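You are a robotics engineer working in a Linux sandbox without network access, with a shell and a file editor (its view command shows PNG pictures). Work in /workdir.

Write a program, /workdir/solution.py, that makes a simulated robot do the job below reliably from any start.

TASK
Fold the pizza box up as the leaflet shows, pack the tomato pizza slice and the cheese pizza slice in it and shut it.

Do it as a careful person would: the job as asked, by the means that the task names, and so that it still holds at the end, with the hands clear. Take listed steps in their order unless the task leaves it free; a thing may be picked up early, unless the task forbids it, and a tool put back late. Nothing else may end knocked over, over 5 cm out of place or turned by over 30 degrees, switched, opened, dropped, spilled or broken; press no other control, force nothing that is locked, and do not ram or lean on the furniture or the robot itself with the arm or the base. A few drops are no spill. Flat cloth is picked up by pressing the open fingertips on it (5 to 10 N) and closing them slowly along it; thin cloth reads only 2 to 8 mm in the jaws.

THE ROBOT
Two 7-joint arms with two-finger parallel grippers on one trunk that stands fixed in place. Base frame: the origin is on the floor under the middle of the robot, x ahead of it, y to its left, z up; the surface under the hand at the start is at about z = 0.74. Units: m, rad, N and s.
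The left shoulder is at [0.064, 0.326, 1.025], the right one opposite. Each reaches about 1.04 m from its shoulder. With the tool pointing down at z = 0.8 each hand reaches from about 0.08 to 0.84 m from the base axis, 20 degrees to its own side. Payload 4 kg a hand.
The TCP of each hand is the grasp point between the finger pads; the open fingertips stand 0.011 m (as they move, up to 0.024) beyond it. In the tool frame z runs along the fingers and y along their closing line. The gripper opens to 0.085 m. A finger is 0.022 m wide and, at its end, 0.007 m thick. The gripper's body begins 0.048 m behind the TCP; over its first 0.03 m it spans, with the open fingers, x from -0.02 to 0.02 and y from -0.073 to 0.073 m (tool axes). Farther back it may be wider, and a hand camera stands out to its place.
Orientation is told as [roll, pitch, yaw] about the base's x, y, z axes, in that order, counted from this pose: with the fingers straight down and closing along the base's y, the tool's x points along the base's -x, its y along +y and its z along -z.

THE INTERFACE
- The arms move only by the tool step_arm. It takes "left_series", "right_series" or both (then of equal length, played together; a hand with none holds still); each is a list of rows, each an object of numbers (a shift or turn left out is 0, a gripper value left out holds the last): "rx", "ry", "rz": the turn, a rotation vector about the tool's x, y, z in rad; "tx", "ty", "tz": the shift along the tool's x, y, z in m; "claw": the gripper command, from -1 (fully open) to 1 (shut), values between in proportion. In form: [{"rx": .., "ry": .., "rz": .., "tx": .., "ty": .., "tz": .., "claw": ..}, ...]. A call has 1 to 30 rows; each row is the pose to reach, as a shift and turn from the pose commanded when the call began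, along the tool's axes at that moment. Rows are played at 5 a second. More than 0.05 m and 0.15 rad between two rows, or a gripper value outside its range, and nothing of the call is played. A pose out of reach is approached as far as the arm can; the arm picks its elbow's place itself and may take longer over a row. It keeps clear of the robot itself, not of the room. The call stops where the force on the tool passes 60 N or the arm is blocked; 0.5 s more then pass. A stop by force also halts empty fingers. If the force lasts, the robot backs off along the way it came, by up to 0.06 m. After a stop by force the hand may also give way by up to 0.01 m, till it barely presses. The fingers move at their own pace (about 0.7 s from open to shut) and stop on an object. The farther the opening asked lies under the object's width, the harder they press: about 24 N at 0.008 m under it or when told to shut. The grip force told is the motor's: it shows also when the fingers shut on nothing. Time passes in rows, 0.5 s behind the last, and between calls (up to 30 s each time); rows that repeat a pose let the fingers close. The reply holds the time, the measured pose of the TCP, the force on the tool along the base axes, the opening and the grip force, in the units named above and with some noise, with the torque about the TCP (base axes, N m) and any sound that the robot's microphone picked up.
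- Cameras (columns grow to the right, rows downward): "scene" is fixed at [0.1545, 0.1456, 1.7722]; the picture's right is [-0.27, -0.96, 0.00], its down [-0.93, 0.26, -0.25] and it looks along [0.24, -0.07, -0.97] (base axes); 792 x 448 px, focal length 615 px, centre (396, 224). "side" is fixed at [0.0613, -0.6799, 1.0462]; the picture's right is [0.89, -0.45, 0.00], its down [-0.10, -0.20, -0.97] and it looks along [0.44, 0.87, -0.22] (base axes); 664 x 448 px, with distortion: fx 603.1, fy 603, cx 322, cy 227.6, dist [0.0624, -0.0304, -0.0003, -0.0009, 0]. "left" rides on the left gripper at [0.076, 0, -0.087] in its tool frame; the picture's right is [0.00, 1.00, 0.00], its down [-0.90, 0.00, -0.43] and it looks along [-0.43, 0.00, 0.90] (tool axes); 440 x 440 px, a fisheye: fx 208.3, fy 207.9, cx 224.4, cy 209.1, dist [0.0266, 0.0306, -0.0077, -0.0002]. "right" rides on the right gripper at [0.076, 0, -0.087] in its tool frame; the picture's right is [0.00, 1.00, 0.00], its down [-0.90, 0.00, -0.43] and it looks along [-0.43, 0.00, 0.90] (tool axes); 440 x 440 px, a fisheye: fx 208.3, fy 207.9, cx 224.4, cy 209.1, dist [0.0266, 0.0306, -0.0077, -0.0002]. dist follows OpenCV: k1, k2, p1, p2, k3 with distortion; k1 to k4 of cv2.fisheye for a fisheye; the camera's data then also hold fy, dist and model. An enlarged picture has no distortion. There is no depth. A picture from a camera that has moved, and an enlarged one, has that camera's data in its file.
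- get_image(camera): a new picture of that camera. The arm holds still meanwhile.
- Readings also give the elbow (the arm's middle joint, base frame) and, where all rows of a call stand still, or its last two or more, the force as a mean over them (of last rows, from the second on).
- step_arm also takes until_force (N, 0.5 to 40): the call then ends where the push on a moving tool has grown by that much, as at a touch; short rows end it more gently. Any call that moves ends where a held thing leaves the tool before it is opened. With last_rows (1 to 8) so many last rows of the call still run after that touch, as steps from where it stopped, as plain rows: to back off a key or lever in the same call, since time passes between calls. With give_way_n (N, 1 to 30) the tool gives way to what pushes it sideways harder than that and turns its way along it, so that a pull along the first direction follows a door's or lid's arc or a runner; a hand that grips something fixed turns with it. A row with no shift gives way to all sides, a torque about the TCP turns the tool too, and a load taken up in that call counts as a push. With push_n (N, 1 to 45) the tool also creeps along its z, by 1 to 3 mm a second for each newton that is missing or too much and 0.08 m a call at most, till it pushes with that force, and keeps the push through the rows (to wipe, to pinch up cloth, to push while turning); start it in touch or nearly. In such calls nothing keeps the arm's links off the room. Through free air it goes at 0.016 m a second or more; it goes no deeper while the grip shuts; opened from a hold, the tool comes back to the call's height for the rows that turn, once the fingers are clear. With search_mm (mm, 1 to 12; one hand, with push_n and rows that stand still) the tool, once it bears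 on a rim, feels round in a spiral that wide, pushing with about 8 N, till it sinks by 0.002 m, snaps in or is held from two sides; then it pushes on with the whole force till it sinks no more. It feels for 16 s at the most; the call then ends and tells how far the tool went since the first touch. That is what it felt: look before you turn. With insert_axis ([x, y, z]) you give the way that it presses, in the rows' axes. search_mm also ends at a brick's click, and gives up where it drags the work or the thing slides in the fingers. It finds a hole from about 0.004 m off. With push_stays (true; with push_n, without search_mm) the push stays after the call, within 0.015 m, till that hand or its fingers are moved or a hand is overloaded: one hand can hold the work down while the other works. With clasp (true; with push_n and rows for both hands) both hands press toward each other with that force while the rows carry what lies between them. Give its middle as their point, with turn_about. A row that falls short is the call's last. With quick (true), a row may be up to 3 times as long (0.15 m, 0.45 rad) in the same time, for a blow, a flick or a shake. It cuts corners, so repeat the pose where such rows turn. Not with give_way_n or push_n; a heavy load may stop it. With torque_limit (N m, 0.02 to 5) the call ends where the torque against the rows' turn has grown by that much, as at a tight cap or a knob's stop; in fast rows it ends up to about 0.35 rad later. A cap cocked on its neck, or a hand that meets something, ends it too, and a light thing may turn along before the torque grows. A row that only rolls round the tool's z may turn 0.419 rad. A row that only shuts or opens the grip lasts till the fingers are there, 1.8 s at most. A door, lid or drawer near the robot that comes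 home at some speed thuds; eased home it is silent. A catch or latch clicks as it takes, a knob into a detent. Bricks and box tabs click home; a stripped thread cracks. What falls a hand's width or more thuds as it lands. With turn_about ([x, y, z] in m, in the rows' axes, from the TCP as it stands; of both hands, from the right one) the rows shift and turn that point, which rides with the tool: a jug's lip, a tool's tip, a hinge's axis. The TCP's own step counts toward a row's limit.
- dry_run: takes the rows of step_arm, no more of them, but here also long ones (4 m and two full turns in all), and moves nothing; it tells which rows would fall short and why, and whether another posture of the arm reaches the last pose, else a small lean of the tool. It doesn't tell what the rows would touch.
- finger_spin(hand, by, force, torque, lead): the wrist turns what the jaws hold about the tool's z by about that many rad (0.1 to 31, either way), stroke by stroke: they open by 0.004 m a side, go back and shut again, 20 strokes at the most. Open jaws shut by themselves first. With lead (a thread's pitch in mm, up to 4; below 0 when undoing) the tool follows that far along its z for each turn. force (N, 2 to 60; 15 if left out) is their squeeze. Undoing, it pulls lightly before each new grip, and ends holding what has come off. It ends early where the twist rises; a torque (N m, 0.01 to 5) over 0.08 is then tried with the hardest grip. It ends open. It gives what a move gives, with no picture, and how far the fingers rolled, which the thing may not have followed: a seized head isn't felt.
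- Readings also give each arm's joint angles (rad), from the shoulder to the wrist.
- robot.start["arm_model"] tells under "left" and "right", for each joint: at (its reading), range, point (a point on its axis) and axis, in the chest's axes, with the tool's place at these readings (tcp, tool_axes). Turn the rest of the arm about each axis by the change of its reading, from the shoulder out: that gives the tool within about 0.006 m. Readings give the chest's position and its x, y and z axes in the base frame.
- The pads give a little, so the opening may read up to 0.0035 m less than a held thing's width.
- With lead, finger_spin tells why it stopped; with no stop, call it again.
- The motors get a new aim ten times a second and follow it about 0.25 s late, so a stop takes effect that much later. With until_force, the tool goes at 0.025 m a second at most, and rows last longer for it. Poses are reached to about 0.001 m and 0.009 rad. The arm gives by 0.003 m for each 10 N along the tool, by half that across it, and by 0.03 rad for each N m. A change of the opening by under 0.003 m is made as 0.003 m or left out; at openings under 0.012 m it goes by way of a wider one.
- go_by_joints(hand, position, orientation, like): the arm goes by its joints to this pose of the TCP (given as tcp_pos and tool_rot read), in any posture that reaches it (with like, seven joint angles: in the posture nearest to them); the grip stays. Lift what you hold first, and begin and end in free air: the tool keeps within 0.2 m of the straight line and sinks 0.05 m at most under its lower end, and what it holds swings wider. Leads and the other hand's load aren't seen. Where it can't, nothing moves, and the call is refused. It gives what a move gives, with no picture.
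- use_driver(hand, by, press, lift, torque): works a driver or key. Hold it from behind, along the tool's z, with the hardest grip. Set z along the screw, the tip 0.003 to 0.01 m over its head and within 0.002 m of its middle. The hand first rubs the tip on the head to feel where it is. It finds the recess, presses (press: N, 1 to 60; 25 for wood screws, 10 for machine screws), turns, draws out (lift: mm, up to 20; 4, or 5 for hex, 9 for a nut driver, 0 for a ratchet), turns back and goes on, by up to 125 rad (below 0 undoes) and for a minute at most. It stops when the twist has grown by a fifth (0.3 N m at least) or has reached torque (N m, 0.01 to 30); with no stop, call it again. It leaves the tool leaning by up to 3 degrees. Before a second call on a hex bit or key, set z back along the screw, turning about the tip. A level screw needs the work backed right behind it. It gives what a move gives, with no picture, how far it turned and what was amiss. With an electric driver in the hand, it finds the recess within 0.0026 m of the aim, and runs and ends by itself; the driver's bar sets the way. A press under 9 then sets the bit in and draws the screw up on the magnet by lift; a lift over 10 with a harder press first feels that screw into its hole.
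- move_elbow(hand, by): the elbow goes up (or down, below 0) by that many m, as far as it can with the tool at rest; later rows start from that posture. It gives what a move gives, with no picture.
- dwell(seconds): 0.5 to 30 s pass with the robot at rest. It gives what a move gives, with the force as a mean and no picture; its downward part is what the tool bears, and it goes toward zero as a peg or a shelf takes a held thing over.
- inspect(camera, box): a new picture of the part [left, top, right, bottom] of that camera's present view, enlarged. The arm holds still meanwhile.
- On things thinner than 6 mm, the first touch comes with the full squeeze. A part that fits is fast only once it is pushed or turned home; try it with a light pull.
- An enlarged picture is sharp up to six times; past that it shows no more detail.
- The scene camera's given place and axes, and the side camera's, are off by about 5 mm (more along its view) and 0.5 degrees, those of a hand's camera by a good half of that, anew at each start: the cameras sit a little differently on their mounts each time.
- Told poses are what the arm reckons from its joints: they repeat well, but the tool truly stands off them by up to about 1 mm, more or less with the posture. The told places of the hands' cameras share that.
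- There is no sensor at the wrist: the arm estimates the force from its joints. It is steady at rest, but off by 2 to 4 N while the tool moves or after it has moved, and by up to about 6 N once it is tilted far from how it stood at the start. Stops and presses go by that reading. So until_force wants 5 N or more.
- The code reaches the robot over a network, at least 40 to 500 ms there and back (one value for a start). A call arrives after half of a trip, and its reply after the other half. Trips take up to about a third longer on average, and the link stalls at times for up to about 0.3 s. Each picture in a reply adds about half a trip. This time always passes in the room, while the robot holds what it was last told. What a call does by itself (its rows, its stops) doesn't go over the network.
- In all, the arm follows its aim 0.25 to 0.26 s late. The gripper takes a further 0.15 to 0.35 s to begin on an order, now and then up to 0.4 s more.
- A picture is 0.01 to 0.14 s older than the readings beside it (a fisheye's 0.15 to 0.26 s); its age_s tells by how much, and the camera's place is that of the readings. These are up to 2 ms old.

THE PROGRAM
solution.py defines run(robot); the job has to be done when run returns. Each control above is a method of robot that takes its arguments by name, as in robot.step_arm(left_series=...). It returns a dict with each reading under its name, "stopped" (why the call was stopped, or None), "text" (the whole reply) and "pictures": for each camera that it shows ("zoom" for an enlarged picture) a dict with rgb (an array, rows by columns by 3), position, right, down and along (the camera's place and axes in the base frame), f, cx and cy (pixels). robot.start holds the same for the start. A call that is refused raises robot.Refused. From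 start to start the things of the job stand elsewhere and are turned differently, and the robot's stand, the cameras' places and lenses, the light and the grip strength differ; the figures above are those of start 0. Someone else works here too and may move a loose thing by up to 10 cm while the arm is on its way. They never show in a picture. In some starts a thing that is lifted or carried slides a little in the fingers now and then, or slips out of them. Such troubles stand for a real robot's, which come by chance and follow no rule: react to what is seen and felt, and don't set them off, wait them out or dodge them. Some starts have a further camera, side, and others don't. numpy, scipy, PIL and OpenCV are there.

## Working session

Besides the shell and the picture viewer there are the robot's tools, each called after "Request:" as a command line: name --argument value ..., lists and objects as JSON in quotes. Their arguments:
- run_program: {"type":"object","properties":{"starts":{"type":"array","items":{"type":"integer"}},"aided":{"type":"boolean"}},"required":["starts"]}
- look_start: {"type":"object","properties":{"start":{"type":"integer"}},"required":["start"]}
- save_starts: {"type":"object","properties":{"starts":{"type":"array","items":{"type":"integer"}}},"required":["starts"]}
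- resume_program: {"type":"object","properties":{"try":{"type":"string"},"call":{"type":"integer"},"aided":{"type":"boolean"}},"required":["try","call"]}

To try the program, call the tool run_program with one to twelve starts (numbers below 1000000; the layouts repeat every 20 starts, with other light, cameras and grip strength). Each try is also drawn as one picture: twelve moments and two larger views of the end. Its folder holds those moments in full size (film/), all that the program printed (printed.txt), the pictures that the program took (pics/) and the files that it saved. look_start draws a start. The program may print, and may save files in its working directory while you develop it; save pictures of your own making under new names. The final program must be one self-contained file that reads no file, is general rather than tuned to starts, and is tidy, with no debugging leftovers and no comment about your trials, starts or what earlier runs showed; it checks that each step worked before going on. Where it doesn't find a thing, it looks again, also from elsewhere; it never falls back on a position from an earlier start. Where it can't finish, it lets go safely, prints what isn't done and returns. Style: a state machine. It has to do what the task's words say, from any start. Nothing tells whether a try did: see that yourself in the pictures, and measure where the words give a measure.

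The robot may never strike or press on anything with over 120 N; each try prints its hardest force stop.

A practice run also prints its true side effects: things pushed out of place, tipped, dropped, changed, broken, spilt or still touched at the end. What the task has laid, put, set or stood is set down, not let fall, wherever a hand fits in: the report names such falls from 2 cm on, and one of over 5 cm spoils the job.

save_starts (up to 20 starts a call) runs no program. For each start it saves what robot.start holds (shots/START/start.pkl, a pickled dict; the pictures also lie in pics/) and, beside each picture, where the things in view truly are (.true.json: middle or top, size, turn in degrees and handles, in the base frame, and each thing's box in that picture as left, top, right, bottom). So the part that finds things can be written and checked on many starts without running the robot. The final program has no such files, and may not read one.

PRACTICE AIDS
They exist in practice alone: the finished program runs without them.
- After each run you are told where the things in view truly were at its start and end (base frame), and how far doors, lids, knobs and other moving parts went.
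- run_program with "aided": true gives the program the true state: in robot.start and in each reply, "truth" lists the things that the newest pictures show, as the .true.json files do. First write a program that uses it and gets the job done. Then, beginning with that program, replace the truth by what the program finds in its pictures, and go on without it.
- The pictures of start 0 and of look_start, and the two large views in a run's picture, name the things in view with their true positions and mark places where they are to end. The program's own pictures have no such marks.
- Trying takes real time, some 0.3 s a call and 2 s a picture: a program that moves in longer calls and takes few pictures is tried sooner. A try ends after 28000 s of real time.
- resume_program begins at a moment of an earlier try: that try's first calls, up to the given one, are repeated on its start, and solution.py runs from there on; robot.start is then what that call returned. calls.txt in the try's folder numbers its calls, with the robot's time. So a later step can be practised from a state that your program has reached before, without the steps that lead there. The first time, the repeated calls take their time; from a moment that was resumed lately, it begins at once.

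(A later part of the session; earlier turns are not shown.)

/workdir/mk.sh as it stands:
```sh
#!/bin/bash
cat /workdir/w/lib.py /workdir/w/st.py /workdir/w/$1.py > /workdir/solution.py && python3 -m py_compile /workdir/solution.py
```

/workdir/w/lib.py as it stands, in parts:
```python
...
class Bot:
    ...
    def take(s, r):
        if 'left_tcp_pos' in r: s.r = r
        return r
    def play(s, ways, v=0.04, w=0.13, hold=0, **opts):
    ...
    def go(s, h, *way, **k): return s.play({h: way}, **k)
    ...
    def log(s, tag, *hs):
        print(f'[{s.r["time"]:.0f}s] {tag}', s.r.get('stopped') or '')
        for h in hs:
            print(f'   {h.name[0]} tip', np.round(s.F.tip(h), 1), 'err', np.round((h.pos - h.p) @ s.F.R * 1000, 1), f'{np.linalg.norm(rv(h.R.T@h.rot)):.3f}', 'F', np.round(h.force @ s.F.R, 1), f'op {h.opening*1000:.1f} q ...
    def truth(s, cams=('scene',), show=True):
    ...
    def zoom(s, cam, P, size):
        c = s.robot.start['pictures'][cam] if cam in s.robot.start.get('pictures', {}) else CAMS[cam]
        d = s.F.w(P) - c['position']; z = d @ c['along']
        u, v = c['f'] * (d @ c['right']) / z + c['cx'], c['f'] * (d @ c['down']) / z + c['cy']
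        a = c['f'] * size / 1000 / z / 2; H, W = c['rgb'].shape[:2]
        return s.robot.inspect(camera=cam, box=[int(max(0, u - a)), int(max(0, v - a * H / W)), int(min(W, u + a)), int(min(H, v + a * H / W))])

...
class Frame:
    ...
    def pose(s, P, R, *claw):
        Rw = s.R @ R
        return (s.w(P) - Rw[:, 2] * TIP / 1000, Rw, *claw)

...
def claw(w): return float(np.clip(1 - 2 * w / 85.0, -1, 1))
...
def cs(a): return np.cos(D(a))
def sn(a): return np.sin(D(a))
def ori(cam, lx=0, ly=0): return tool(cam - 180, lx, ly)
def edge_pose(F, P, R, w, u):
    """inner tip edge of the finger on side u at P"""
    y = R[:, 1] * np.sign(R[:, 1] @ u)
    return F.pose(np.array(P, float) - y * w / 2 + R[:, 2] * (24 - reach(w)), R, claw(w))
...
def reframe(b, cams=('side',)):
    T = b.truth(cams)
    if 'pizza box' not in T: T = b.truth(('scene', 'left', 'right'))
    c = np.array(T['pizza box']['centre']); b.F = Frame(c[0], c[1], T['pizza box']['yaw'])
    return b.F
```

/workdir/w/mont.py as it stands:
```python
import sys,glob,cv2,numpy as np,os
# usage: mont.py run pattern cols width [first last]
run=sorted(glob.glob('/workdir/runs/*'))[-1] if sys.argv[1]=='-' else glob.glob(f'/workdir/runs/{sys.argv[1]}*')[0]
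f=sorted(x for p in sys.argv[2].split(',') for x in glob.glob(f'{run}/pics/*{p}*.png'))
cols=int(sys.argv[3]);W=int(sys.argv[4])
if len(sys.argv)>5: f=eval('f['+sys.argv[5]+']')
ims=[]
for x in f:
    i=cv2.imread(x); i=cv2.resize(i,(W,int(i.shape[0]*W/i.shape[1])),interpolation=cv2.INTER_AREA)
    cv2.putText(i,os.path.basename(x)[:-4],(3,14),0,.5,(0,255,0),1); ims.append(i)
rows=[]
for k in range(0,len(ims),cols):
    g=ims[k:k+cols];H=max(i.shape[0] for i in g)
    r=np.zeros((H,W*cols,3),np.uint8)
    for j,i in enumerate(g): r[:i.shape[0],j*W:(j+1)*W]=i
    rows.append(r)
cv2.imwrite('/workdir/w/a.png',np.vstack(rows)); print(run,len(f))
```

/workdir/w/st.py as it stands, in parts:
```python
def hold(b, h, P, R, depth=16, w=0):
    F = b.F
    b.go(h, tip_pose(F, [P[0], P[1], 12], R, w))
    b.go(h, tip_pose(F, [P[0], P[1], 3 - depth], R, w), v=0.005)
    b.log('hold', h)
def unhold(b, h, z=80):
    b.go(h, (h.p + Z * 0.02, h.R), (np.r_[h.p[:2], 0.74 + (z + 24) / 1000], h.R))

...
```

Request:
run_program --starts '[1]' --aided true

```text
start 1: the program ran to its end; ended at 278 s after 99 calls; force stops 0; side effects: none; picture: runs/015_start1/film.png
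truly, at the start (base frame, m): pizza box middle [0.409, 0.178, 0.741], turned 0.0 degrees; tomato pizza slice middle [0.425, -0.104, 0.757], turned 1.0 degrees; pizza box inside top [0.409, 0.18, 0.743], turned 0.0 degrees; cheese pizza slice middle [0.513, -0.103, 0.757], turned 1.0 degrees; clear pane middle [0.473, -0.25, 0.794], turned 0.0 degrees; pizza box right side middle [0.515, 0.177, 0.741], turned to 0.0 degrees (shut 90.0, open 0.0); pizza box right back ear middle [0.516, 0.288, 0.741], turned to 0.0 degrees (shut 90.0, open 0.0); pizza box back wall middle [0.41, 0.289, 0.741], turned to -0.0 degrees (shut 90.0, open 0.0); pizza box right front ear middle [0.514, 0.065, 0.741], turned to -0.0 degrees (shut 90.0, open 0.0); pizza board middle [0.469, -0.103, 0.744], turned -89.0 degrees; pizza box front wall middle [0.408, 0.068, 0.741], turned to -0.0 degrees (shut 90.0, open 0.0); yellow sign middle [0.473, -0.31, 0.765], turned 0.0 degrees; pane holder middle [0.473, -0.28, 0.752], turned 0.0 degrees; leaflet middle [0.783, 0.156, 0.873], turned -104.0 degrees; pizza box wall top middle [0.408, 0.04, 0.741], turned to 0.0 degrees (shut 90.0, open 0.0); pizza box right lid wing middle [0.507, 0.397, 0.741], turned to 0.0 degrees (shut 90.0, open 0.0)
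truly, at the end (base frame, m): pizza box middle [0.411, 0.181, 0.741], turned 0.0 degrees; tomato pizza slice middle [0.425, -0.104, 0.757], turned 1.0 degrees; pizza box inside top [0.411, 0.182, 0.743], turned 0.0 degrees; cheese pizza slice middle [0.513, -0.103, 0.757], turned 1.0 degrees; pizza box left back ear middle [0.352, 0.262, 0.77], turned to 94.4 degrees (shut 90.0, open 0.0); pizza box right front ear middle [0.468, 0.099, 0.77], turned to 94.5 degrees (shut 90.0, open 0.0); pizza box left front ear middle [0.354, 0.1, 0.77], turned to 95.0 degrees (shut 90.0, open 0.0); pizza box front wall middle [0.411, 0.07, 0.742], turned to 0.0 degrees (shut 90.0, open 0.0); pizza box wall top middle [0.41, 0.042, 0.742], turned to -0.0 degrees (shut 90.0, open 0.0); pizza box right side middle [0.497, 0.18, 0.765], turned to 80.5 degrees (shut 90.0, open 0.0); pizza box back wall middle [0.412, 0.291, 0.742], turned to 0.0 degrees (shut 90.0, open 0.0); pizza box left side middle [0.325, 0.181, 0.765], turned to 79.4 degrees (shut 90.0, open 0.0); pizza box inner wall middle [0.41, 0.015, 0.742], turned to -0.0 degrees (shut 90.0, open 0.0); pizza box left lid wing middle [0.317, 0.401, 0.742], turned to 0.0 degrees (shut 90.0, open 0.0); pizza box right back ear middle [0.471, 0.263, 0.77], turned to 91.9 degrees (shut 90.0, open 0.0); pizza box lid middle [0.413, 0.397, 0.742], turned to -0.0 degrees (shut 90.0, open 0.0)
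truly, parts that move: pizza box right side turns from 90 (shut) to 0 (open) degrees: 0 at the start, 0 to 137.5 on the way, 80.5 at the end; pizza box right back ear turns from 90 (shut) to 0 (open) degrees: 0 at the start, -6.1 to 155.5 on the way, 91.9 at the end; pizza box back wall turns from 90 (shut) to 0 (open) degrees: -0 at the start, -0 to 0.4 on the way, 0 at the end; pizza box right front ear turns from 90 (shut) to 0 (open) degrees: -0 at the start, -6.1 to 158.6 on the way, 94.5 at the end; pizza box front wall turns from 90 (shut) to 0 (open) degrees: -0 at the start, -0 to 0.1 on the way, 0 at the end; pizza box wall top turns from 90 (shut) to 0 (open) degrees: 0 at the start, 0 to 0 on the way, -0 at the end; pizza box right lid wing turns from 90 (shut) to 0 (open) degrees: 0 at the start, 0 to 0 on the way, -0 at the end; pizza box inner wall turns from 90 (shut) to 0 (open) degrees: 0 at the start, 0 to 0 on the way, -0 at the end
 [-78.4 -58.3  14.3] err [ 0.1 -0.1 -0.9] 0.003 F [0.4 0.1 1. ] op 20.8 q [ 0.6  1.  -0.8  1.5 -2.3 -1.  -0.1]
   TRUTH ([0.411, 0.18, 0.741], 0.0, 0) lbe=-1 lfe=159 ls=82 rbe=-1 rfe=-1 rs=82
   TRUTH ([0.411, 0.18, 0.741], 0.0, 0) lbe=-1 lfe=95 ls=80 rbe=-1 rfe=-1 rs=82
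[187s] swept 
   r tip [ 10.3 -88.2   6.3] err [-0.4  0.   0.9] 0.003 F [ 0.6 -0.3  0.7] op 56.8 q [ 0.4  1.1 -0.9  1.4 -2.3 -1.1  0.2]
   TRUTH ([0.411, 0.18, 0.741], 0.0, 0) lbe=-1 lfe=97 ls=80 rbe=-1 rfe=107 rs=87
[194s] in 
   r tip [ 78.9 -58.8  10.8] err [ 0.9 -0.6  0.4] 0.002 F [1.3 0.4 1.2] op 56.8 q [ 0.5  1.2 -0.9  1.1 -2.3 -1.2  0.3]
[197s] pinched 
   r tip [ 78.8 -58.6  15.4] err [ 0.3 -0.4  0.2] 0.000 F [0.5 0.4 0.4] op 21.2 q [ 0.5  1.2 -0.9  1.1 -2.3 -1.2  0.3]
   TRUTH ([0.411, 0.18, 0.741], 0.0, 0) lbe=-1 lfe=95 ls=80 rbe=-1 rfe=159 rs=82
   TRUTH ([0.411, 0.18, 0.741], 0.0, 0) lbe=-1 lfe=95 ls=80 rbe=-1 rfe=95 rs=81
   TRUTH ([0.411, 0.18, 0.741], 0.0, 0) lbe=-1 lfe=95 ls=80 rbe=-1 rfe=95 rs=81
[217s] hold 
   r tip [  0.6 -57.9  -2.6] err [0.6 0.1 9.7] 0.003 F [-1.8 -4.4 17.3] op 61.6 q [ 0.5  1.1 -0.9  1.3 -2.3 -1.1  0.1]
[223s] swept 
   l tip [10.5 88.4  6.3] err [-0.3  0.2  0.9] 0.003 F [-0.1  3.   1.1] op 56.8 q [-0.4  0.9 -0.9  2.  -2.2 -0.8  0.5]
   TRUTH ([0.411, 0.18, 0.741], 0.0, 0) lbe=-1 lfe=95 ls=80 rbe=105 rfe=95 rs=87
[229s] in 
   l tip [77.5 58.  10.5] err [-0.5 -0.3  0.1] 0.004 F [-2.1  1.4  0.3] op 57.2 q [-0.3  0.9 -0.9  1.9 -2.2 -0.9  0.5]
[232s] pinched 
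   l tip [78.3 58.2 15. ] err [-0.2 -0.1 -0.1] 0.004 F [-1.3  1.  -1. ] op 24.4 q [-0.3  0.9 -0.9  1.9 -2.2 -0.9  0.5]
   TRUTH ([0.411, 0.18, 0.741], 0.0, 0) lbe=-1 lfe=95 ls=80 rbe=155 rfe=95 rs=81
   TRUTH ([0.411, 0.18, 0.741], 0.0, 0) lbe=-1 lfe=95 ls=80 rbe=92 rfe=95 rs=80
[253s] swept 
   l tip [-10.4  88.    5.4] err [ 0.4 -0.2 -0. ] 0.003 F [-1.5  1.1 -0.4] op 57.2 q [-0.4  0.8 -0.8  2.2 -2.  -0.6  0.2]
   TRUTH ([0.411, 0.181, 0.741], 0.0, 0) lbe=109 lfe=95 ls=88 rbe=94 rfe=95 rs=80
[259s] in 
   l tip [-77.7  57.9  10.7] err [ 0.3 -0.3  0.3] 0.001 F [-0.7  0.5 -0.1] op 57.2 q [-0.3  0.7 -0.8  2.3 -2.  -0.6  0.1]
[262s] pinched 
   l tip [-78.2  57.8  14.8] err [ 0.2 -0.4 -0.3] 0.005 F [-1.3  1.2  0.3] op 23.6 q [-0.3  0.7 -0.8  2.3 -2.  -0.6  0.1]
   TRUTH ([0.412, 0.181, 0.741], 0.0, 0) lbe=158 lfe=95 ls=80 rbe=92 rfe=94 rs=80
   TRUTH ([0.412, 0.181, 0.741], 0.0, 0) lbe=94 lfe=95 ls=79 rbe=92 rfe=94 rs=80
   TRUTH ([0.411, 0.181, 0.741], 0.0, 0) lbe=94 lfe=95 ls=79 rbe=92 rfe=94 rs=80
```

```bash
cd /workdir
cat >> w/st.py <<'E'

def raise_front(b, h, cam, x=0):
    F = b.F; u = -Y; R = ori(cam, 0, -6); w = 50
    P = lambda d, z, w=w: edge_pose(F, [x, -138 - d, z], R, w, u)
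    b.go(h, P(54, 75))
    for k in range(3):
        b.go(h, P(54, 8)); b.go(h, P(53, -1.8), P(33, -1.8), v=.004)
        b.go(h, *[P(34 * cs(t), 45 * sn(t) - 2) for t in range(4, 37, 4)])
        e = (h.pos - h.p) @ F.R @ u * 1000
        b.log('arc', h); b.truth(('side',))
        b.go(h, P(54, 26))
        if e > 3: break
    b.truth(('side',))
    Q = lambda d, z, w=70: edge_pose(F, [x, -86.5 - d, z], R, w, u)
    b.go(h, Q(106, 12), Q(105, 1.5), hold=2)
    for d, z in ((85, 2), (65, 8), (45, 18), (25, 30), (10, 37), (1.5, 38)):
        b.go(h, Q(d, z), v=.006); b.log(f'raise {d}', h); b.truth(('side',))
    b.zoom('side', [0, -86, 40], 300)
    b.take(b.robot.dwell(seconds=20))
    b.go(h, Q(20, 38), Q(50, 38), Q(60, 105), v=.012); b.truth(('side',)); b.zoom('side', [0, -86, 40], 300)
E
cat > w/e5.py <<'E'
def run(robot):
    b = Bot(robot); L, R = b.L, b.Rr
    F = reframe(b)
    b.play({R: [F.pose([0, -150, 100], ori(180), claw(50))], L: [F.pose([0, 50, 80], ori(90), claw(60))]})
    hold(b, L, [0, 50], ori(90), 13, 60)
    raise_front(b, R, 180)
    unhold(b, L); F = reframe(b)
E
./mk.sh e5
```

```text
(no output)
```

Request:
resume_program --try "015_start1" --call 99 --aided true

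```text
start 1: the program ran to its end; ended at 329 s after 31 calls; force stops 0; side effects: none; picture: runs/016_start1/film.png
truly, at the start (base frame, m): pizza box middle [0.409, 0.178, 0.741], turned 0.0 degrees; tomato pizza slice middle [0.425, -0.104, 0.757], turned 1.0 degrees; pizza box inside top [0.409, 0.18, 0.743], turned 0.0 degrees; cheese pizza slice middle [0.513, -0.103, 0.757], turned 1.0 degrees; clear pane middle [0.473, -0.25, 0.794], turned 0.0 degrees; pizza box right side middle [0.515, 0.177, 0.741], turned to 0.0 degrees (shut 90.0, open 0.0); pizza box right back ear middle [0.516, 0.288, 0.741], turned to 0.0 degrees (shut 90.0, open 0.0); pizza box back wall middle [0.41, 0.289, 0.741], turned to -0.0 degrees (shut 90.0, open 0.0); pizza box right front ear middle [0.514, 0.065, 0.741], turned to -0.0 degrees (shut 90.0, open 0.0); pizza board middle [0.469, -0.103, 0.744], turned -89.0 degrees; pizza box front wall middle [0.408, 0.068, 0.741], turned to -0.0 degrees (shut 90.0, open 0.0); yellow sign middle [0.473, -0.31, 0.765], turned 0.0 degrees; pane holder middle [0.473, -0.28, 0.752], turned 0.0 degrees; leaflet middle [0.783, 0.156, 0.873], turned -104.0 degrees; pizza box wall top middle [0.408, 0.04, 0.741], turned to 0.0 degrees (shut 90.0, open 0.0); pizza box right lid wing middle [0.507, 0.397, 0.741], turned to 0.0 degrees (shut 90.0, open 0.0)
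truly, at the end (base frame, m): pizza box middle [0.412, 0.233, 0.742], turned 0.0 degrees; tomato pizza slice middle [0.425, -0.104, 0.757], turned 1.0 degrees; pizza box inside top [0.412, 0.234, 0.743], turned 0.0 degrees; cheese pizza slice middle [0.513, -0.103, 0.757], turned 1.0 degrees; pizza box left side middle [0.327, 0.233, 0.765], turned to 79.3 degrees (shut 90.0, open 0.0); pizza box right side middle [0.498, 0.232, 0.765], turned to 80.5 degrees (shut 90.0, open 0.0); pizza box left front ear middle [0.355, 0.152, 0.77], turned to 94.5 degrees (shut 90.0, open 0.0); pizza box right front ear middle [0.469, 0.151, 0.77], turned to 94.1 degrees (shut 90.0, open 0.0); pizza box left back ear middle [0.353, 0.314, 0.77], turned to 93.8 degrees (shut 90.0, open 0.0); pizza box right back ear middle [0.472, 0.315, 0.77], turned to 91.3 degrees (shut 90.0, open 0.0); pizza box inner wall middle [0.412, 0.067, 0.742], turned to 1.6 degrees (shut 90.0, open 0.0); pizza box wall top middle [0.412, 0.094, 0.742], turned to 0.3 degrees (shut 90.0, open 0.0); pizza box front wall middle [0.412, 0.122, 0.742], turned to 0.0 degrees (shut 90.0, open 0.0); pizza box back wall middle [0.413, 0.343, 0.742], turned to -0.0 degrees (shut 90.0, open 0.0); pizza board middle [0.469, -0.103, 0.744], turned -89.0 degrees; pizza box lid middle [0.413, 0.449, 0.741], turned to 0.0 degrees (shut 90.0, open 0.0)
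truly, parts that move: pizza box right side turns from 90 (shut) to 0 (open) degrees: 0 at the start, 0 to 137.5 on the way, 80.5 at the end; pizza box right back ear turns from 90 (shut) to 0 (open) degrees: 0 at the start, -6.1 to 155.5 on the way, 91.3 at the end; pizza box back wall turns from 90 (shut) to 0 (open) degrees: -0 at the start, -0 to 0.4 on the way, -0 at the end; pizza box right front ear turns from 90 (shut) to 0 (open) degrees: -0 at the start, -6.1 to 158.6 on the way, 94.1 at the end; pizza box front wall turns from 90 (shut) to 0 (open) degrees: -0 at the start, -0.1 to 4.1 on the way, 0 at the end; pizza box wall top turns from 90 (shut) to 0 (open) degrees: 0 at the start, -0.4 to 14.3 on the way, 0.3 at the end; pizza box right lid wing turns from 90 (shut) to 0 (open) degrees: 0 at the start, 0 to 0 on the way, -0 at the end; pizza box inner wall turns from 90 (shut) to 0 (open) degrees: 0 at the start, 0 to 15.6 on the way, 1.6 at the end
   TRUTH ([0.411, 0.181, 0.741], 0.0, 0) lbe=94 lfe=95 ls=79 rbe=92 rfe=94 rs=80
[284s] hold 
   l tip [ 0.1 50.4 -3. ] err [ 0.1  0.3 12.3] 0.004 F [-7.7  3.9 30.4] op 60.8 q [-0.3  0.8 -0.8  2.1 -2.1 -0.7  0.3]
[291s] arc 
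   r tip [   0.5 -152.6   23.5] err [  0.6 -11.6  -0.4] 0.031 F [  0.9 -15.4   4.9] op 52.4 q [ 0.4  0.9 -0.6  1.7 -2.5 -0.8 -1.3]
   TRUTH ([0.412, 0.182, 0.741], 0.0, 0) iw=16 lbe=94 lfe=95 ls=79 rbe=92 rfe=94 rs=80 wt=14
   TRUTH ([0.412, 0.182, 0.741], 0.0, 0) iw=1 lbe=94 lfe=95 ls=79 rbe=92 rfe=94 rs=80
[295s] raise 85 
   r tip [  -0.3 -148.5   -4.6] err [ -0.2 -12.   -2.3] 0.027 F [  0.6 -17.1   2.2] op 72.4 q [ 0.4  0.9 -0.6  1.7 -2.5 -0.7 -1.3]
   TRUTH ([0.412, 0.182, 0.741], 0.0, 0) lbe=94 lfe=95 ls=79 rbe=92 rfe=94 rs=80
[297s] raise 65 
   r tip [   1.3 -128.4    1.8] err [  1.4 -11.9  -1.9] 0.025 F [ -0.5 -16.6   1. ] op 72.4 q [ 0.4  0.9 -0.6  1.6 -2.5 -0.7 -1.3]
   TRUTH ([0.413, 0.204, 0.741], 0.0, 0) iw=4 lbe=94 lfe=95 ls=79 rbe=92 rfe=94 rs=80 wt=3
[300s] raise 45 
   r tip [  0.4 -99.5  13.1] err [ 0.5 -3.4 -0.6] 0.009 F [ 1.7 -4.2 -0.2] op 70.8 q [ 0.5  0.9 -0.6  1.6 -2.5 -0.8 -1.3]
   TRUTH ([0.413, 0.23, 0.741], 0.0, 0) fw=4 iw=6 lbe=94 lfe=95 ls=79 rbe=91 rfe=94 rs=80 wt=5
[301s] raise 25 
   r tip [ -0.8 -76.3  25.7] err [-0.8 -0.4  0. ] 0.002 F [0.2 0.8 1. ] op 70.4 q [ 0.5  0.9 -0.6  1.5 -2.5 -0.8 -1.3]
   TRUTH ([0.413, 0.232, 0.741], 0.0, 0) iw=2 lbe=94 lfe=95 ls=79 rbe=91 rfe=94 rs=80
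[303s] raise 10 
   r tip [ -0.3 -61.9  32.2] err [-0.2 -1.  -0.5] 0.003 F [ 2.4 -0.1  0. ] op 70.4 q [ 0.5  0.9 -0.7  1.5 -2.5 -0.9 -1.3]
   TRUTH ([0.413, 0.232, 0.741], 0.0, 0) iw=2 lbe=94 lfe=95 ls=79 rbe=91 rfe=94 rs=80
[304s] raise 1.5 
   r tip [  0.4 -57.4  33.4] err [ 0.5 -5.1 -0.3] 0.004 F [ 2.2 -8.5  1.2] op 69.2 q [ 0.5  0.9 -0.7  1.4 -2.5 -0.9 -1.3]
   TRUTH ([0.413, 0.234, 0.741], 0.0, 0) iw=2 lbe=94 lfe=95 ls=79 rbe=91 rfe=94 rs=80
   TRUTH ([0.413, 0.233, 0.741], 0.0, 0) iw=2 lbe=94 lfe=94 ls=79 rbe=91 rfe=94 rs=80
   TRUTH ([0.412, 0.233, 0.742], 0.0, 0) iw=2 lbe=94 lfe=94 ls=79 rbe=91 rfe=94 rs=80
```

```bash
cd /workdir && python3 - <<'E'
s=open('/workdir/w/st.py').read()
s=s[:s.index('def raise_front')]
s+='''def raise_front(b, h, cam, x=0):
    F = b.F; u = -Y; R = ori(cam, 0, -6); w = 50
    P = lambda d, z, w=w: edge_pose(F, [x, -138 - d, z], R, w, u)
    b.go(h, P(54, 75))
    for k in range(3):
        b.go(h, P(54, 8)); b.go(h, P(53, -1.8), P(35, -1.8), v=.004)
        b.go(h, *[P(35 * cs(t), 45 * sn(t) - 2) for t in range(4, 37, 4)])
        e = (h.pos - h.p) @ F.R @ u * 1000
        b.log('arc', h); b.truth(('side',))
        if e > 3: break
        b.go(h, P(54, 26))
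    Q = lambda d, z, w=w: edge_pose(F, [x, -86.5 - d, z], R, w, u)
    for d, z in ((73, 32), (62, 35), (45, 35), (25, 36), (10, 37), (1.5, 38)):
        b.go(h, Q(d, z), v=.004); b.log(f'raise {d}', h); b.truth(('side',))
    b.zoom('side', [0, -86, 40], 300)
    b.take(b.robot.dwell(seconds=20))
    b.go(h, Q(10, 38, 70), Q(20, 38, 85), Q(50, 38, 85), Q(60, 105, 85), v=.012); b.truth(('side',)); b.zoom('side', [0, -86, 40], 300)
'''
open('/workdir/w/st.py','w').write(s)
E
sed -i 's/ori(90), 13, 60)/ori(90), 16, 60)/' w/e5.py; ./mk.sh e5
```

```text
(no output)
```

Request:
resume_program --try "015_start1" --call 99 --aided true

```text
start 1: the program ran to its end; ended at 326 s after 28 calls; force stops 0; side effects: none; picture: runs/017_start1/film.png
truly, at the start (base frame, m): pizza box middle [0.409, 0.178, 0.741], turned 0.0 degrees; tomato pizza slice middle [0.425, -0.104, 0.757], turned 1.0 degrees; pizza box inside top [0.409, 0.18, 0.743], turned 0.0 degrees; cheese pizza slice middle [0.513, -0.103, 0.757], turned 1.0 degrees; clear pane middle [0.473, -0.25, 0.794], turned 0.0 degrees; pizza box right side middle [0.515, 0.177, 0.741], turned to 0.0 degrees (shut 90.0, open 0.0); pizza box right back ear middle [0.516, 0.288, 0.741], turned to 0.0 degrees (shut 90.0, open 0.0); pizza box back wall middle [0.41, 0.289, 0.741], turned to -0.0 degrees (shut 90.0, open 0.0); pizza box right front ear middle [0.514, 0.065, 0.741], turned to -0.0 degrees (shut 90.0, open 0.0); pizza board middle [0.469, -0.103, 0.744], turned -89.0 degrees; pizza box front wall middle [0.408, 0.068, 0.741], turned to -0.0 degrees (shut 90.0, open 0.0); yellow sign middle [0.473, -0.31, 0.765], turned 0.0 degrees; pane holder middle [0.473, -0.28, 0.752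], turned 0.0 degrees; leaflet middle [0.783, 0.156, 0.873], turned -104.0 degrees; pizza box wall top middle [0.408, 0.04, 0.741], turned to 0.0 degrees (shut 90.0, open 0.0); pizza box right lid wing middle [0.507, 0.397, 0.741], turned to 0.0 degrees (shut 90.0, open 0.0)
truly, at the end (base frame, m): pizza box middle [0.412, 0.181, 0.741], turned 0.0 degrees; tomato pizza slice middle [0.425, -0.104, 0.757], turned 1.0 degrees; pizza box inside top [0.412, 0.182, 0.743], turned 0.0 degrees; cheese pizza slice middle [0.513, -0.103, 0.757], turned 1.0 degrees; pizza box left back ear middle [0.353, 0.262, 0.77], turned to 94.3 degrees (shut 90.0, open 0.0); pizza box right back ear middle [0.471, 0.262, 0.77], turned to 91.8 degrees (shut 90.0, open 0.0); pizza box inner wall middle [0.411, 0.028, 0.763], turned to 62.9 degrees (shut 90.0, open 0.0); pizza box left front ear middle [0.354, 0.1, 0.77], turned to 95.0 degrees (shut 90.0, open 0.0); pizza box right front ear middle [0.468, 0.099, 0.77], turned to 94.5 degrees (shut 90.0, open 0.0); pizza box back wall middle [0.413, 0.291, 0.742], turned to 0.2 degrees (shut 90.0, open 0.0); pizza box front wall middle [0.411, 0.07, 0.742], turned to 0.3 degrees (shut 90.0, open 0.0); pizza box left side middle [0.326, 0.181, 0.765], turned to 79.3 degrees (shut 90.0, open 0.0); pizza box wall top middle [0.411, 0.042, 0.742], turned to -0.0 degrees (shut 90.0, open 0.0); pizza box right side middle [0.497, 0.18, 0.765], turned to 80.5 degrees (shut 90.0, open 0.0); pizza box lid middle [0.414, 0.397, 0.742], turned to -0.3 degrees (shut 90.0, open 0.0); pizza box left lid wing middle [0.318, 0.401, 0.742], turned to -0.0 degrees (shut 90.0, open 0.0)
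truly, parts that move: pizza box right side turns from 90 (shut) to 0 (open) degrees: 0 at the start, 0 to 80.5 on the way, 80.5 at the end; pizza box right back ear turns from 90 (shut) to 0 (open) degrees: 0 at the start, 0 to 91.9 on the way, 91.8 at the end; pizza box back wall turns from 90 (shut) to 0 (open) degrees: -0 at the start, -0 to 0.3 on the way, 0.2 at the end; pizza box right front ear turns from 90 (shut) to 0 (open) degrees: -0 at the start, -0 to 94.5 on the way, 94.5 at the end; pizza box front wall turns from 90 (shut) to 0 (open) degrees: -0 at the start, -0.2 to 9.3 on the way, 0.3 at the end; pizza box wall top turns from 90 (shut) to 0 (open) degrees: 0 at the start, 0 to 14.4 on the way, -0 at the end; pizza box right lid wing turns from 90 (shut) to 0 (open) degrees: 0 at the start, 0 to 0 on the way, 0 at the end; pizza box left back ear turns from 90 (shut) to 0 (open) degrees: 94.4 at the start, 94.3 to 94.4 on the way, 94.3 at the end
   TRUTH ([0.411, 0.181, 0.741], 0.0, 0) lbe=94 lfe=95 ls=79 rbe=92 rfe=94 rs=80
[284s] hold 
   l tip [ 0.7 50.2 -3.7] err [ 0.7  0.1 14.6] 0.004 F [-5.7  3.3 37.3] op 62.8 q [-0.3  0.8 -0.8  2.1 -2.1 -0.7  0.3]
[291s] arc 
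   r tip [   0.1 -153.4   23.5] err [  0.2 -11.6  -0.4] 0.034 F [  0.6 -15.6   4.9] op 52.4 q [ 0.4  0.8 -0.6  1.7 -2.5 -0.8 -1.3]
   TRUTH ([0.412, 0.181, 0.741], 0.0, 0) iw=16 lbe=94 lfe=95 ls=79 rbe=92 rfe=94 rs=80 wt=14
[292s] raise 73 
   r tip [   0.2 -144.2   34.8] err [ 0.3 -9.2  3.3] 0.032 F [  0.3 -13.3  10.2] op 52.4 q [ 0.4  0.8 -0.7  1.7 -2.5 -0.8 -1.3]
   TRUTH ([0.412, 0.181, 0.741], 0.0, 0) iw=38 lbe=94 lfe=95 ls=79 rbe=92 rfe=94 rs=80 wt=11
[294s] raise 62 
   r tip [   0.4 -128.7   43. ] err [ 0.4 -4.8  8.5] 0.027 F [ 0.2 -8.7 18.9] op 52.0 q [ 0.4  0.8 -0.7  1.6 -2.5 -0.8 -1.3]
   TRUTH ([0.412, 0.181, 0.741], 0.0, 0) iw=70 lbe=94 lfe=95 ls=79 rbe=92 rfe=94 rs=80 wt=3
[295s] raise 45 
   r tip [  -0.5 -108.1   34.4] err [-0.5 -1.7 -0.1] 0.007 F [ 1.8 -4.1  2.8] op 50.8 q [ 0.4  0.9 -0.7  1.6 -2.5 -0.8 -1.3]
   TRUTH ([0.412, 0.181, 0.741], 0.0, 0) fw=5 iw=90 lbe=94 lfe=95 ls=79 rbe=92 rfe=94 rs=80 wt=11
[297s] raise 25 
   r tip [ -0.4 -87.4  36.1] err [-0.4 -1.   0.6] 0.005 F [ 0.9 -2.4  0.1] op 50.4 q [ 0.5  0.9 -0.7  1.5 -2.5 -0.8 -1.3]
   TRUTH ([0.412, 0.181, 0.741], 0.0, 0) fw=9 iw=119 lbe=94 lfe=95 ls=79 rbe=92 rfe=94 rs=80 wt=10
[299s] raise 10 
   r tip [ -0.8 -71.1  37. ] err [-0.8  0.2  0.5] 0.003 F [ 1.2  0.3 -0.6] op 50.0 q [ 0.5  0.9 -0.7  1.5 -2.5 -0.9 -1.3]
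   TRUTH ([0.412, 0.181, 0.741], 0.0, 0) iw=63 lbe=94 lfe=95 ls=79 rbe=92 rfe=94 rs=80
[300s] raise 1.5 
   r tip [ -0.4 -63.1  37.5] err [-0.4 -0.3  0. ] 0.003 F [ 2.   0.4 -1.2] op 50.0 q [ 0.5  0.9 -0.7  1.5 -2.6 -0.9 -1.3]
   TRUTH ([0.412, 0.181, 0.741], 0.0, 0) iw=63 lbe=94 lfe=95 ls=79 rbe=92 rfe=94 rs=80
   TRUTH ([0.412, 0.181, 0.741], 0.0, 0) iw=63 lbe=94 lfe=95 ls=79 rbe=92 rfe=94 rs=80
   TRUTH ([0.412, 0.181, 0.741], 0.0, 0) iw=63 lbe=94 lfe=95 ls=79 rbe=92 rfe=94 rs=80
```

```bash
cd /workdir
python3 - <<'E'
s=open('/workdir/w/st.py').read()
s=s[:s.index('def raise_front')]
s+='''def raise_front(b, h, cam, x=0):
    F = b.F; u = -Y; R = ori(cam, 0, -6); w = 50
    Q = lambda d, z, w=w: edge_pose(F, [x, -86.5 - d, z], R, w, u)
    P = lambda d, z, w=w: Q(51.5 + d, z, w)
    b.go(h, P(54, 75))
    for k in range(3):
        b.go(h, P(54, 8)); b.go(h, P(53, -1.8), P(35, -1.8), v=.004)
        b.go(h, *[P(35 * cs(t), 45 * sn(t) - 2) for t in range(4, 37, 4)], Q(77, 28), Q(74, 31), hold=2)
        e = (h.pos - h.p) @ F.R @ u * 1000
        b.log('arc', h); b.truth(('side',))
        b.go(h, Q(106, 31)); b.truth(('side',))
        if e > 3: break
    b.go(h, Q(106, 12), Q(105, 1), Q(93, 1), v=.005)
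    for t in (20, 32, 45, 58):
        b.go(h, Q(90 * cs(t), 90 * sn(t) - 12), v=.004); b.log(f'raise {t}', h); b.truth(('side',))
    for d, z in ((30, 62), (10, 62), (-8, 64), (-16, 62), (-22, 57), (-25, 51)):
        b.go(h, Q(d, z, 65), v=.004); b.log(f'raise {d}', h); b.truth(('side',))
    b.zoom('side', [0, -86, 40], 300)
    b.take(b.robot.dwell(seconds=10))
    b.go(h, Q(-15, 64, 85), Q(20, 70, 85), Q(40, 105, 85), v=.012); b.truth(('side',)); b.zoom('side', [0, -86, 40], 300)
'''
open('/workdir/w/st.py','w').write(s)
E
./mk.sh e5
```

```text
(no output)
```

Request:
resume_program --try "015_start1" --call 99 --aided true

```text
start 1: the program ran to its end; ended at 327 s after 39 calls; force stops 0; side effects: none; picture: runs/018_start1/film.png
truly, at the start (base frame, m): pizza box middle [0.409, 0.178, 0.741], turned 0.0 degrees; tomato pizza slice middle [0.425, -0.104, 0.757], turned 1.0 degrees; pizza box inside top [0.409, 0.18, 0.743], turned 0.0 degrees; cheese pizza slice middle [0.513, -0.103, 0.757], turned 1.0 degrees; clear pane middle [0.473, -0.25, 0.794], turned 0.0 degrees; pizza box right side middle [0.515, 0.177, 0.741], turned to 0.0 degrees (shut 90.0, open 0.0); pizza box right back ear middle [0.516, 0.288, 0.741], turned to 0.0 degrees (shut 90.0, open 0.0); pizza box back wall middle [0.41, 0.289, 0.741], turned to -0.0 degrees (shut 90.0, open 0.0); pizza box right front ear middle [0.514, 0.065, 0.741], turned to -0.0 degrees (shut 90.0, open 0.0); pizza board middle [0.469, -0.103, 0.744], turned -89.0 degrees; pizza box front wall middle [0.408, 0.068, 0.741], turned to -0.0 degrees (shut 90.0, open 0.0); yellow sign middle [0.473, -0.31, 0.765], turned 0.0 degrees; pane holder middle [0.473, -0.28, 0.752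], turned 0.0 degrees; leaflet middle [0.783, 0.156, 0.873], turned -104.0 degrees; pizza box wall top middle [0.408, 0.04, 0.741], turned to 0.0 degrees (shut 90.0, open 0.0); pizza box right lid wing middle [0.507, 0.397, 0.741], turned to 0.0 degrees (shut 90.0, open 0.0)
truly, at the end (base frame, m): pizza box middle [0.413, 0.183, 0.741], turned 0.0 degrees; tomato pizza slice middle [0.425, -0.104, 0.757], turned 1.0 degrees; pizza box inside top [0.413, 0.184, 0.743], turned 0.0 degrees; cheese pizza slice middle [0.513, -0.103, 0.757], turned 1.0 degrees; pizza box inner wall middle [0.412, 0.047, 0.792], turned to 56.1 degrees (shut 90.0, open 0.0); pizza box left back ear middle [0.354, 0.264, 0.77], turned to 94.3 degrees (shut 90.0, open 0.0); pizza box right back ear middle [0.472, 0.265, 0.77], turned to 91.8 degrees (shut 90.0, open 0.0); pizza box wall top middle [0.412, 0.051, 0.767], turned to 1.2 degrees (shut 90.0, open 0.0); pizza box back wall middle [0.413, 0.293, 0.742], turned to 0.2 degrees (shut 90.0, open 0.0); pizza box left front ear middle [0.355, 0.102, 0.77], turned to 94.9 degrees (shut 90.0, open 0.0); pizza box right front ear middle [0.469, 0.101, 0.77], turned to 94.4 degrees (shut 90.0, open 0.0); pizza box front wall middle [0.412, 0.075, 0.753], turned to 29.1 degrees (shut 90.0, open 0.0); pizza box left side middle [0.327, 0.183, 0.765], turned to 79.3 degrees (shut 90.0, open 0.0); pizza box right side middle [0.498, 0.182, 0.765], turned to 80.5 degrees (shut 90.0, open 0.0); pizza box lid middle [0.414, 0.399, 0.742], turned to -0.2 degrees (shut 90.0, open 0.0); pizza box left lid wing middle [0.318, 0.403, 0.742], turned to -0.0 degrees (shut 90.0, open 0.0)
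truly, parts that move: pizza box right side turns from 90 (shut) to 0 (open) degrees: 0 at the start, 0 to 80.5 on the way, 80.5 at the end; pizza box right back ear turns from 90 (shut) to 0 (open) degrees: 0 at the start, 0 to 91.9 on the way, 91.8 at the end; pizza box back wall turns from 90 (shut) to 0 (open) degrees: -0 at the start, -0 to 0.5 on the way, 0.2 at the end; pizza box right front ear turns from 90 (shut) to 0 (open) degrees: -0 at the start, -0 to 94.5 on the way, 94.4 at the end; pizza box front wall turns from 90 (shut) to 0 (open) degrees: -0 at the start, -0.2 to 57.7 on the way, 29.1 at the end; pizza box wall top turns from 90 (shut) to 0 (open) degrees: 0 at the start, -0.3 to 14.4 on the way, 1.2 at the end; pizza box right lid wing turns from 90 (shut) to 0 (open) degrees: 0 at the start, 0 to 0 on the way, -0 at the end; pizza box left back ear turns from 90 (shut) to 0 (open) degrees: 94.4 at the start, 94.3 to 94.4 on the way, 94.3 at the end
 [ 0.4  0.9 -0.6  1.7 -2.5 -0.7 -1.3]
   TRUTH ([0.412, 0.181, 0.741], 0.0, 0) iw=28 lbe=94 lfe=95 ls=79 rbe=92 rfe=94 rs=80 wt=9
[299s] raise 32 
   r tip [  -0.3 -141.8   35.2] err [-0.4 -3.9  0. ] 0.012 F [ 0.7 -5.   1.5] op 50.8 q [ 0.4  0.8 -0.7  1.7 -2.5 -0.8 -1.3]
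   TRUTH ([0.412, 0.181, 0.741], 0.0, 0) fw=7 iw=34 lbe=94 lfe=95 ls=79 rbe=92 rfe=94 rs=80 wt=13
[301s] raise 45 
   r tip [  -0.3 -127.7   50.6] err [-0.4 -2.5 -0.5] 0.010 F [ 1.8 -3.1  0.9] op 50.8 q [ 0.4  0.8 -0.7  1.6 -2.6 -0.8 -1.3]
   TRUTH ([0.412, 0.181, 0.741], 0.0, 0) fw=16 iw=42 lbe=94 lfe=95 ls=79 rbe=92 rfe=94 rs=80 wt=14
[303s] raise 58 
   r tip [  -0.2 -110.7   64.4] err [-0.3 -1.5  0.6] 0.010 F [ 1.6 -3.3  1.9] op 50.8 q [ 0.4  0.8 -0.7  1.6 -2.6 -0.9 -1.3]
   TRUTH ([0.412, 0.181, 0.741], 0.0, 0) fw=28 iw=46 lbe=94 lfe=95 ls=79 rbe=92 rfe=94 rs=80 wt=14
[305s] raise 30 
   r tip [  0.1 -84.9  59.4] err [ 0.  -1.3  0.6] 0.007 F [ 1.6 -1.   2.3] op 66.0 q [ 0.5  0.9 -0.7  1.5 -2.6 -0.9 -1.3]
   TRUTH ([0.412, 0.181, 0.741], 0.0, 0) fw=30 iw=71 lbe=94 lfe=95 ls=79 rbe=92 rfe=94 rs=80 wt=14
[307s] raise 10 
   r tip [  0.1 -65.3  59.3] err [ 0.  -1.7  0.5] 0.007 F [ 0.2 -3.3  0.9] op 66.0 q [ 0.5  0.9 -0.7  1.4 -2.6 -0.9 -1.3]
   TRUTH ([0.412, 0.181, 0.741], 0.0, 0) fw=42 iw=84 lbe=94 lfe=95 ls=79 rbe=92 rfe=94 rs=80 wt=13
[309s] raise -8 
   r tip [  0.9 -54.7  61.6] err [ 0.8 -9.5  0.7] 0.012 F [ -1.7 -19.1   7.1] op 64.4 q [ 0.5  0.9 -0.7  1.4 -2.6 -0.9 -1.3]
   TRUTH ([0.412, 0.181, 0.741], 0.0, 0) fw=52 iw=86 lbe=94 lfe=95 ls=79 rbe=92 rfe=94 rs=80 wt=13
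[310s] raise -16 
   r tip [  2.3 -49.7  62. ] err [  2.2 -12.8   3.1] 0.027 F [ -2.9 -27.   11.2] op 64.0 q [ 0.5  0.9 -0.7  1.4 -2.6 -0.9 -1.3]
   TRUTH ([0.412, 0.182, 0.741], 0.0, 0) fw=56 iw=87 lbe=94 lfe=95 ls=79 rbe=92 rfe=94 rs=80 wt=13
[311s] raise -22 
   r tip [  3.6 -45.5  61. ] err [  3.5 -15.1   7. ] 0.048 F [ -3.4 -32.1  17. ] op 64.0 q [ 0.5  0.9 -0.7  1.4 -2.6 -0.9 -1.3]
   TRUTH ([0.413, 0.183, 0.741], 0.0, 0) fw=57 iw=91 lbe=94 lfe=95 ls=79 rbe=92 rfe=94 rs=80 wt=12
[312s] raise -25 
   r tip [  4.6 -42.8  59.9] err [  4.3 -15.9  11.8] 0.067 F [ -3.6 -36.9  24.2] op 64.0 q [ 0.5  0.9 -0.7  1.4 -2.6 -0.9 -1.3]
   TRUTH ([0.413, 0.184, 0.741], 0.0, 0) fw=58 iw=94 lbe=94 lfe=95 ls=79 rbe=92 rfe=94 rs=80 wt=12
   TRUTH ([0.414, 0.187, 0.741], 0.0, 0) fw=30 iw=56 lbe=94 lfe=95 ls=79 rbe=92 rfe=94 rs=80 wt=1
   TRUTH ([0.413, 0.183, 0.741], 0.0, 0) fw=29 iw=56 lbe=94 lfe=95 ls=79 rbe=92 rfe=94 rs=80 wt=1
```

```bash
cd /workdir && cat $(ls -d runs/* | tail -1)/printed.txt | sed 's/lbe=[0-9]* //; s/rbe=[0-9]* //; s/ q \[.*//' | head -30; python3 w/mont.py - zoom 2 700
```

```text
   TRUTH ([0.411, 0.181, 0.741], 0.0, 0) lfe=95 ls=79 rfe=94 rs=80
[284s] hold 
   l tip [ 0.3 49.3 -3.4] err [ 0.3 -0.7 14.9] 0.003 F [-7.   3.9 36.6] op 62.0
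[292s] arc 
   r tip [   0.3 -145.8   33.1] err [ 0.3 -9.8  2.6] 0.032 F [ -1.5 -13.8   9.8] op 52.4
   TRUTH ([0.412, 0.181, 0.741], 0.0, 0) iw=34 lfe=95 ls=79 rfe=94 rs=80 wt=12
   TRUTH ([0.412, 0.181, 0.741], 0.0, 0) fw=1 iw=12 lfe=95 ls=79 rfe=94 rs=80
[297s] raise 20 
   r tip [  -0.4 -151.9   18.4] err [-0.4 -5.6  0.1] 0.017 F [-0.3 -6.4  2.6] op 51.2
   TRUTH ([0.412, 0.181, 0.741], 0.0, 0) iw=28 lfe=95 ls=79 rfe=94 rs=80 wt=9
[299s] raise 32 
   r tip [  -0.3 -141.8   35.2] err [-0.4 -3.9  0. ] 0.012 F [ 0.7 -5.   1.5] op 50.8
   TRUTH ([0.412, 0.181, 0.741], 0.0, 0) fw=7 iw=34 lfe=95 ls=79 rfe=94 rs=80 wt=13
[301s] raise 45 
   r tip [  -0.3 -127.7   50.6] err [-0.4 -2.5 -0.5] 0.010 F [ 1.8 -3.1  0.9] op 50.8
   TRUTH ([0.412, 0.181, 0.741], 0.0, 0) fw=16 iw=42 lfe=95 ls=79 rfe=94 rs=80 wt=14
[303s] raise 58 
   r tip [  -0.2 -110.7   64.4] err [-0.3 -1.5  0.6] 0.010 F [ 1.6 -3.3  1.9] op 50.8
   TRUTH ([0.412, 0.181, 0.741], 0.0, 0) fw=28 iw=46 lfe=95 ls=79 rfe=94 rs=80 wt=14
[305s] raise 30 
   r tip [  0.1 -84.9  59.4] err [ 0.  -1.3  0.6] 0.007 F [ 1.6 -1.   2.3] op 66.0
   TRUTH ([0.412, 0.181, 0.741], 0.0, 0) fw=30 iw=71 lfe=95 ls=79 rfe=94 rs=80 wt=14
[307s] raise 10 
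   r tip [  0.1 -65.3  59.3] err [ 0.  -1.7  0.5] 0.007 F [ 0.2 -3.3  0.9] op 66.0
   TRUTH ([0.412, 0.181, 0.741], 0.0, 0) fw=42 iw=84 lfe=95 ls=79 rfe=94 rs=80 wt=13
[309s] raise -8 
   r tip [  0.9 -54.7  61.6] err [ 0.8 -9.5  0.7] 0.012 F [ -1.7 -19.1   7.1] op 64.4
   TRUTH ([0.412, 0.181, 0.741], 0.0, 0) fw=52 iw=86 lfe=95 ls=79 rfe=94 rs=80 wt=13
[310s] raise -16 
   r tip [  2.3 -49.7  62. ] err [  2.2 -12.8   3.1] 0.027 F [ -2.9 -27.   11.2] op 64.0
/workdir/runs/018_start1 2
```

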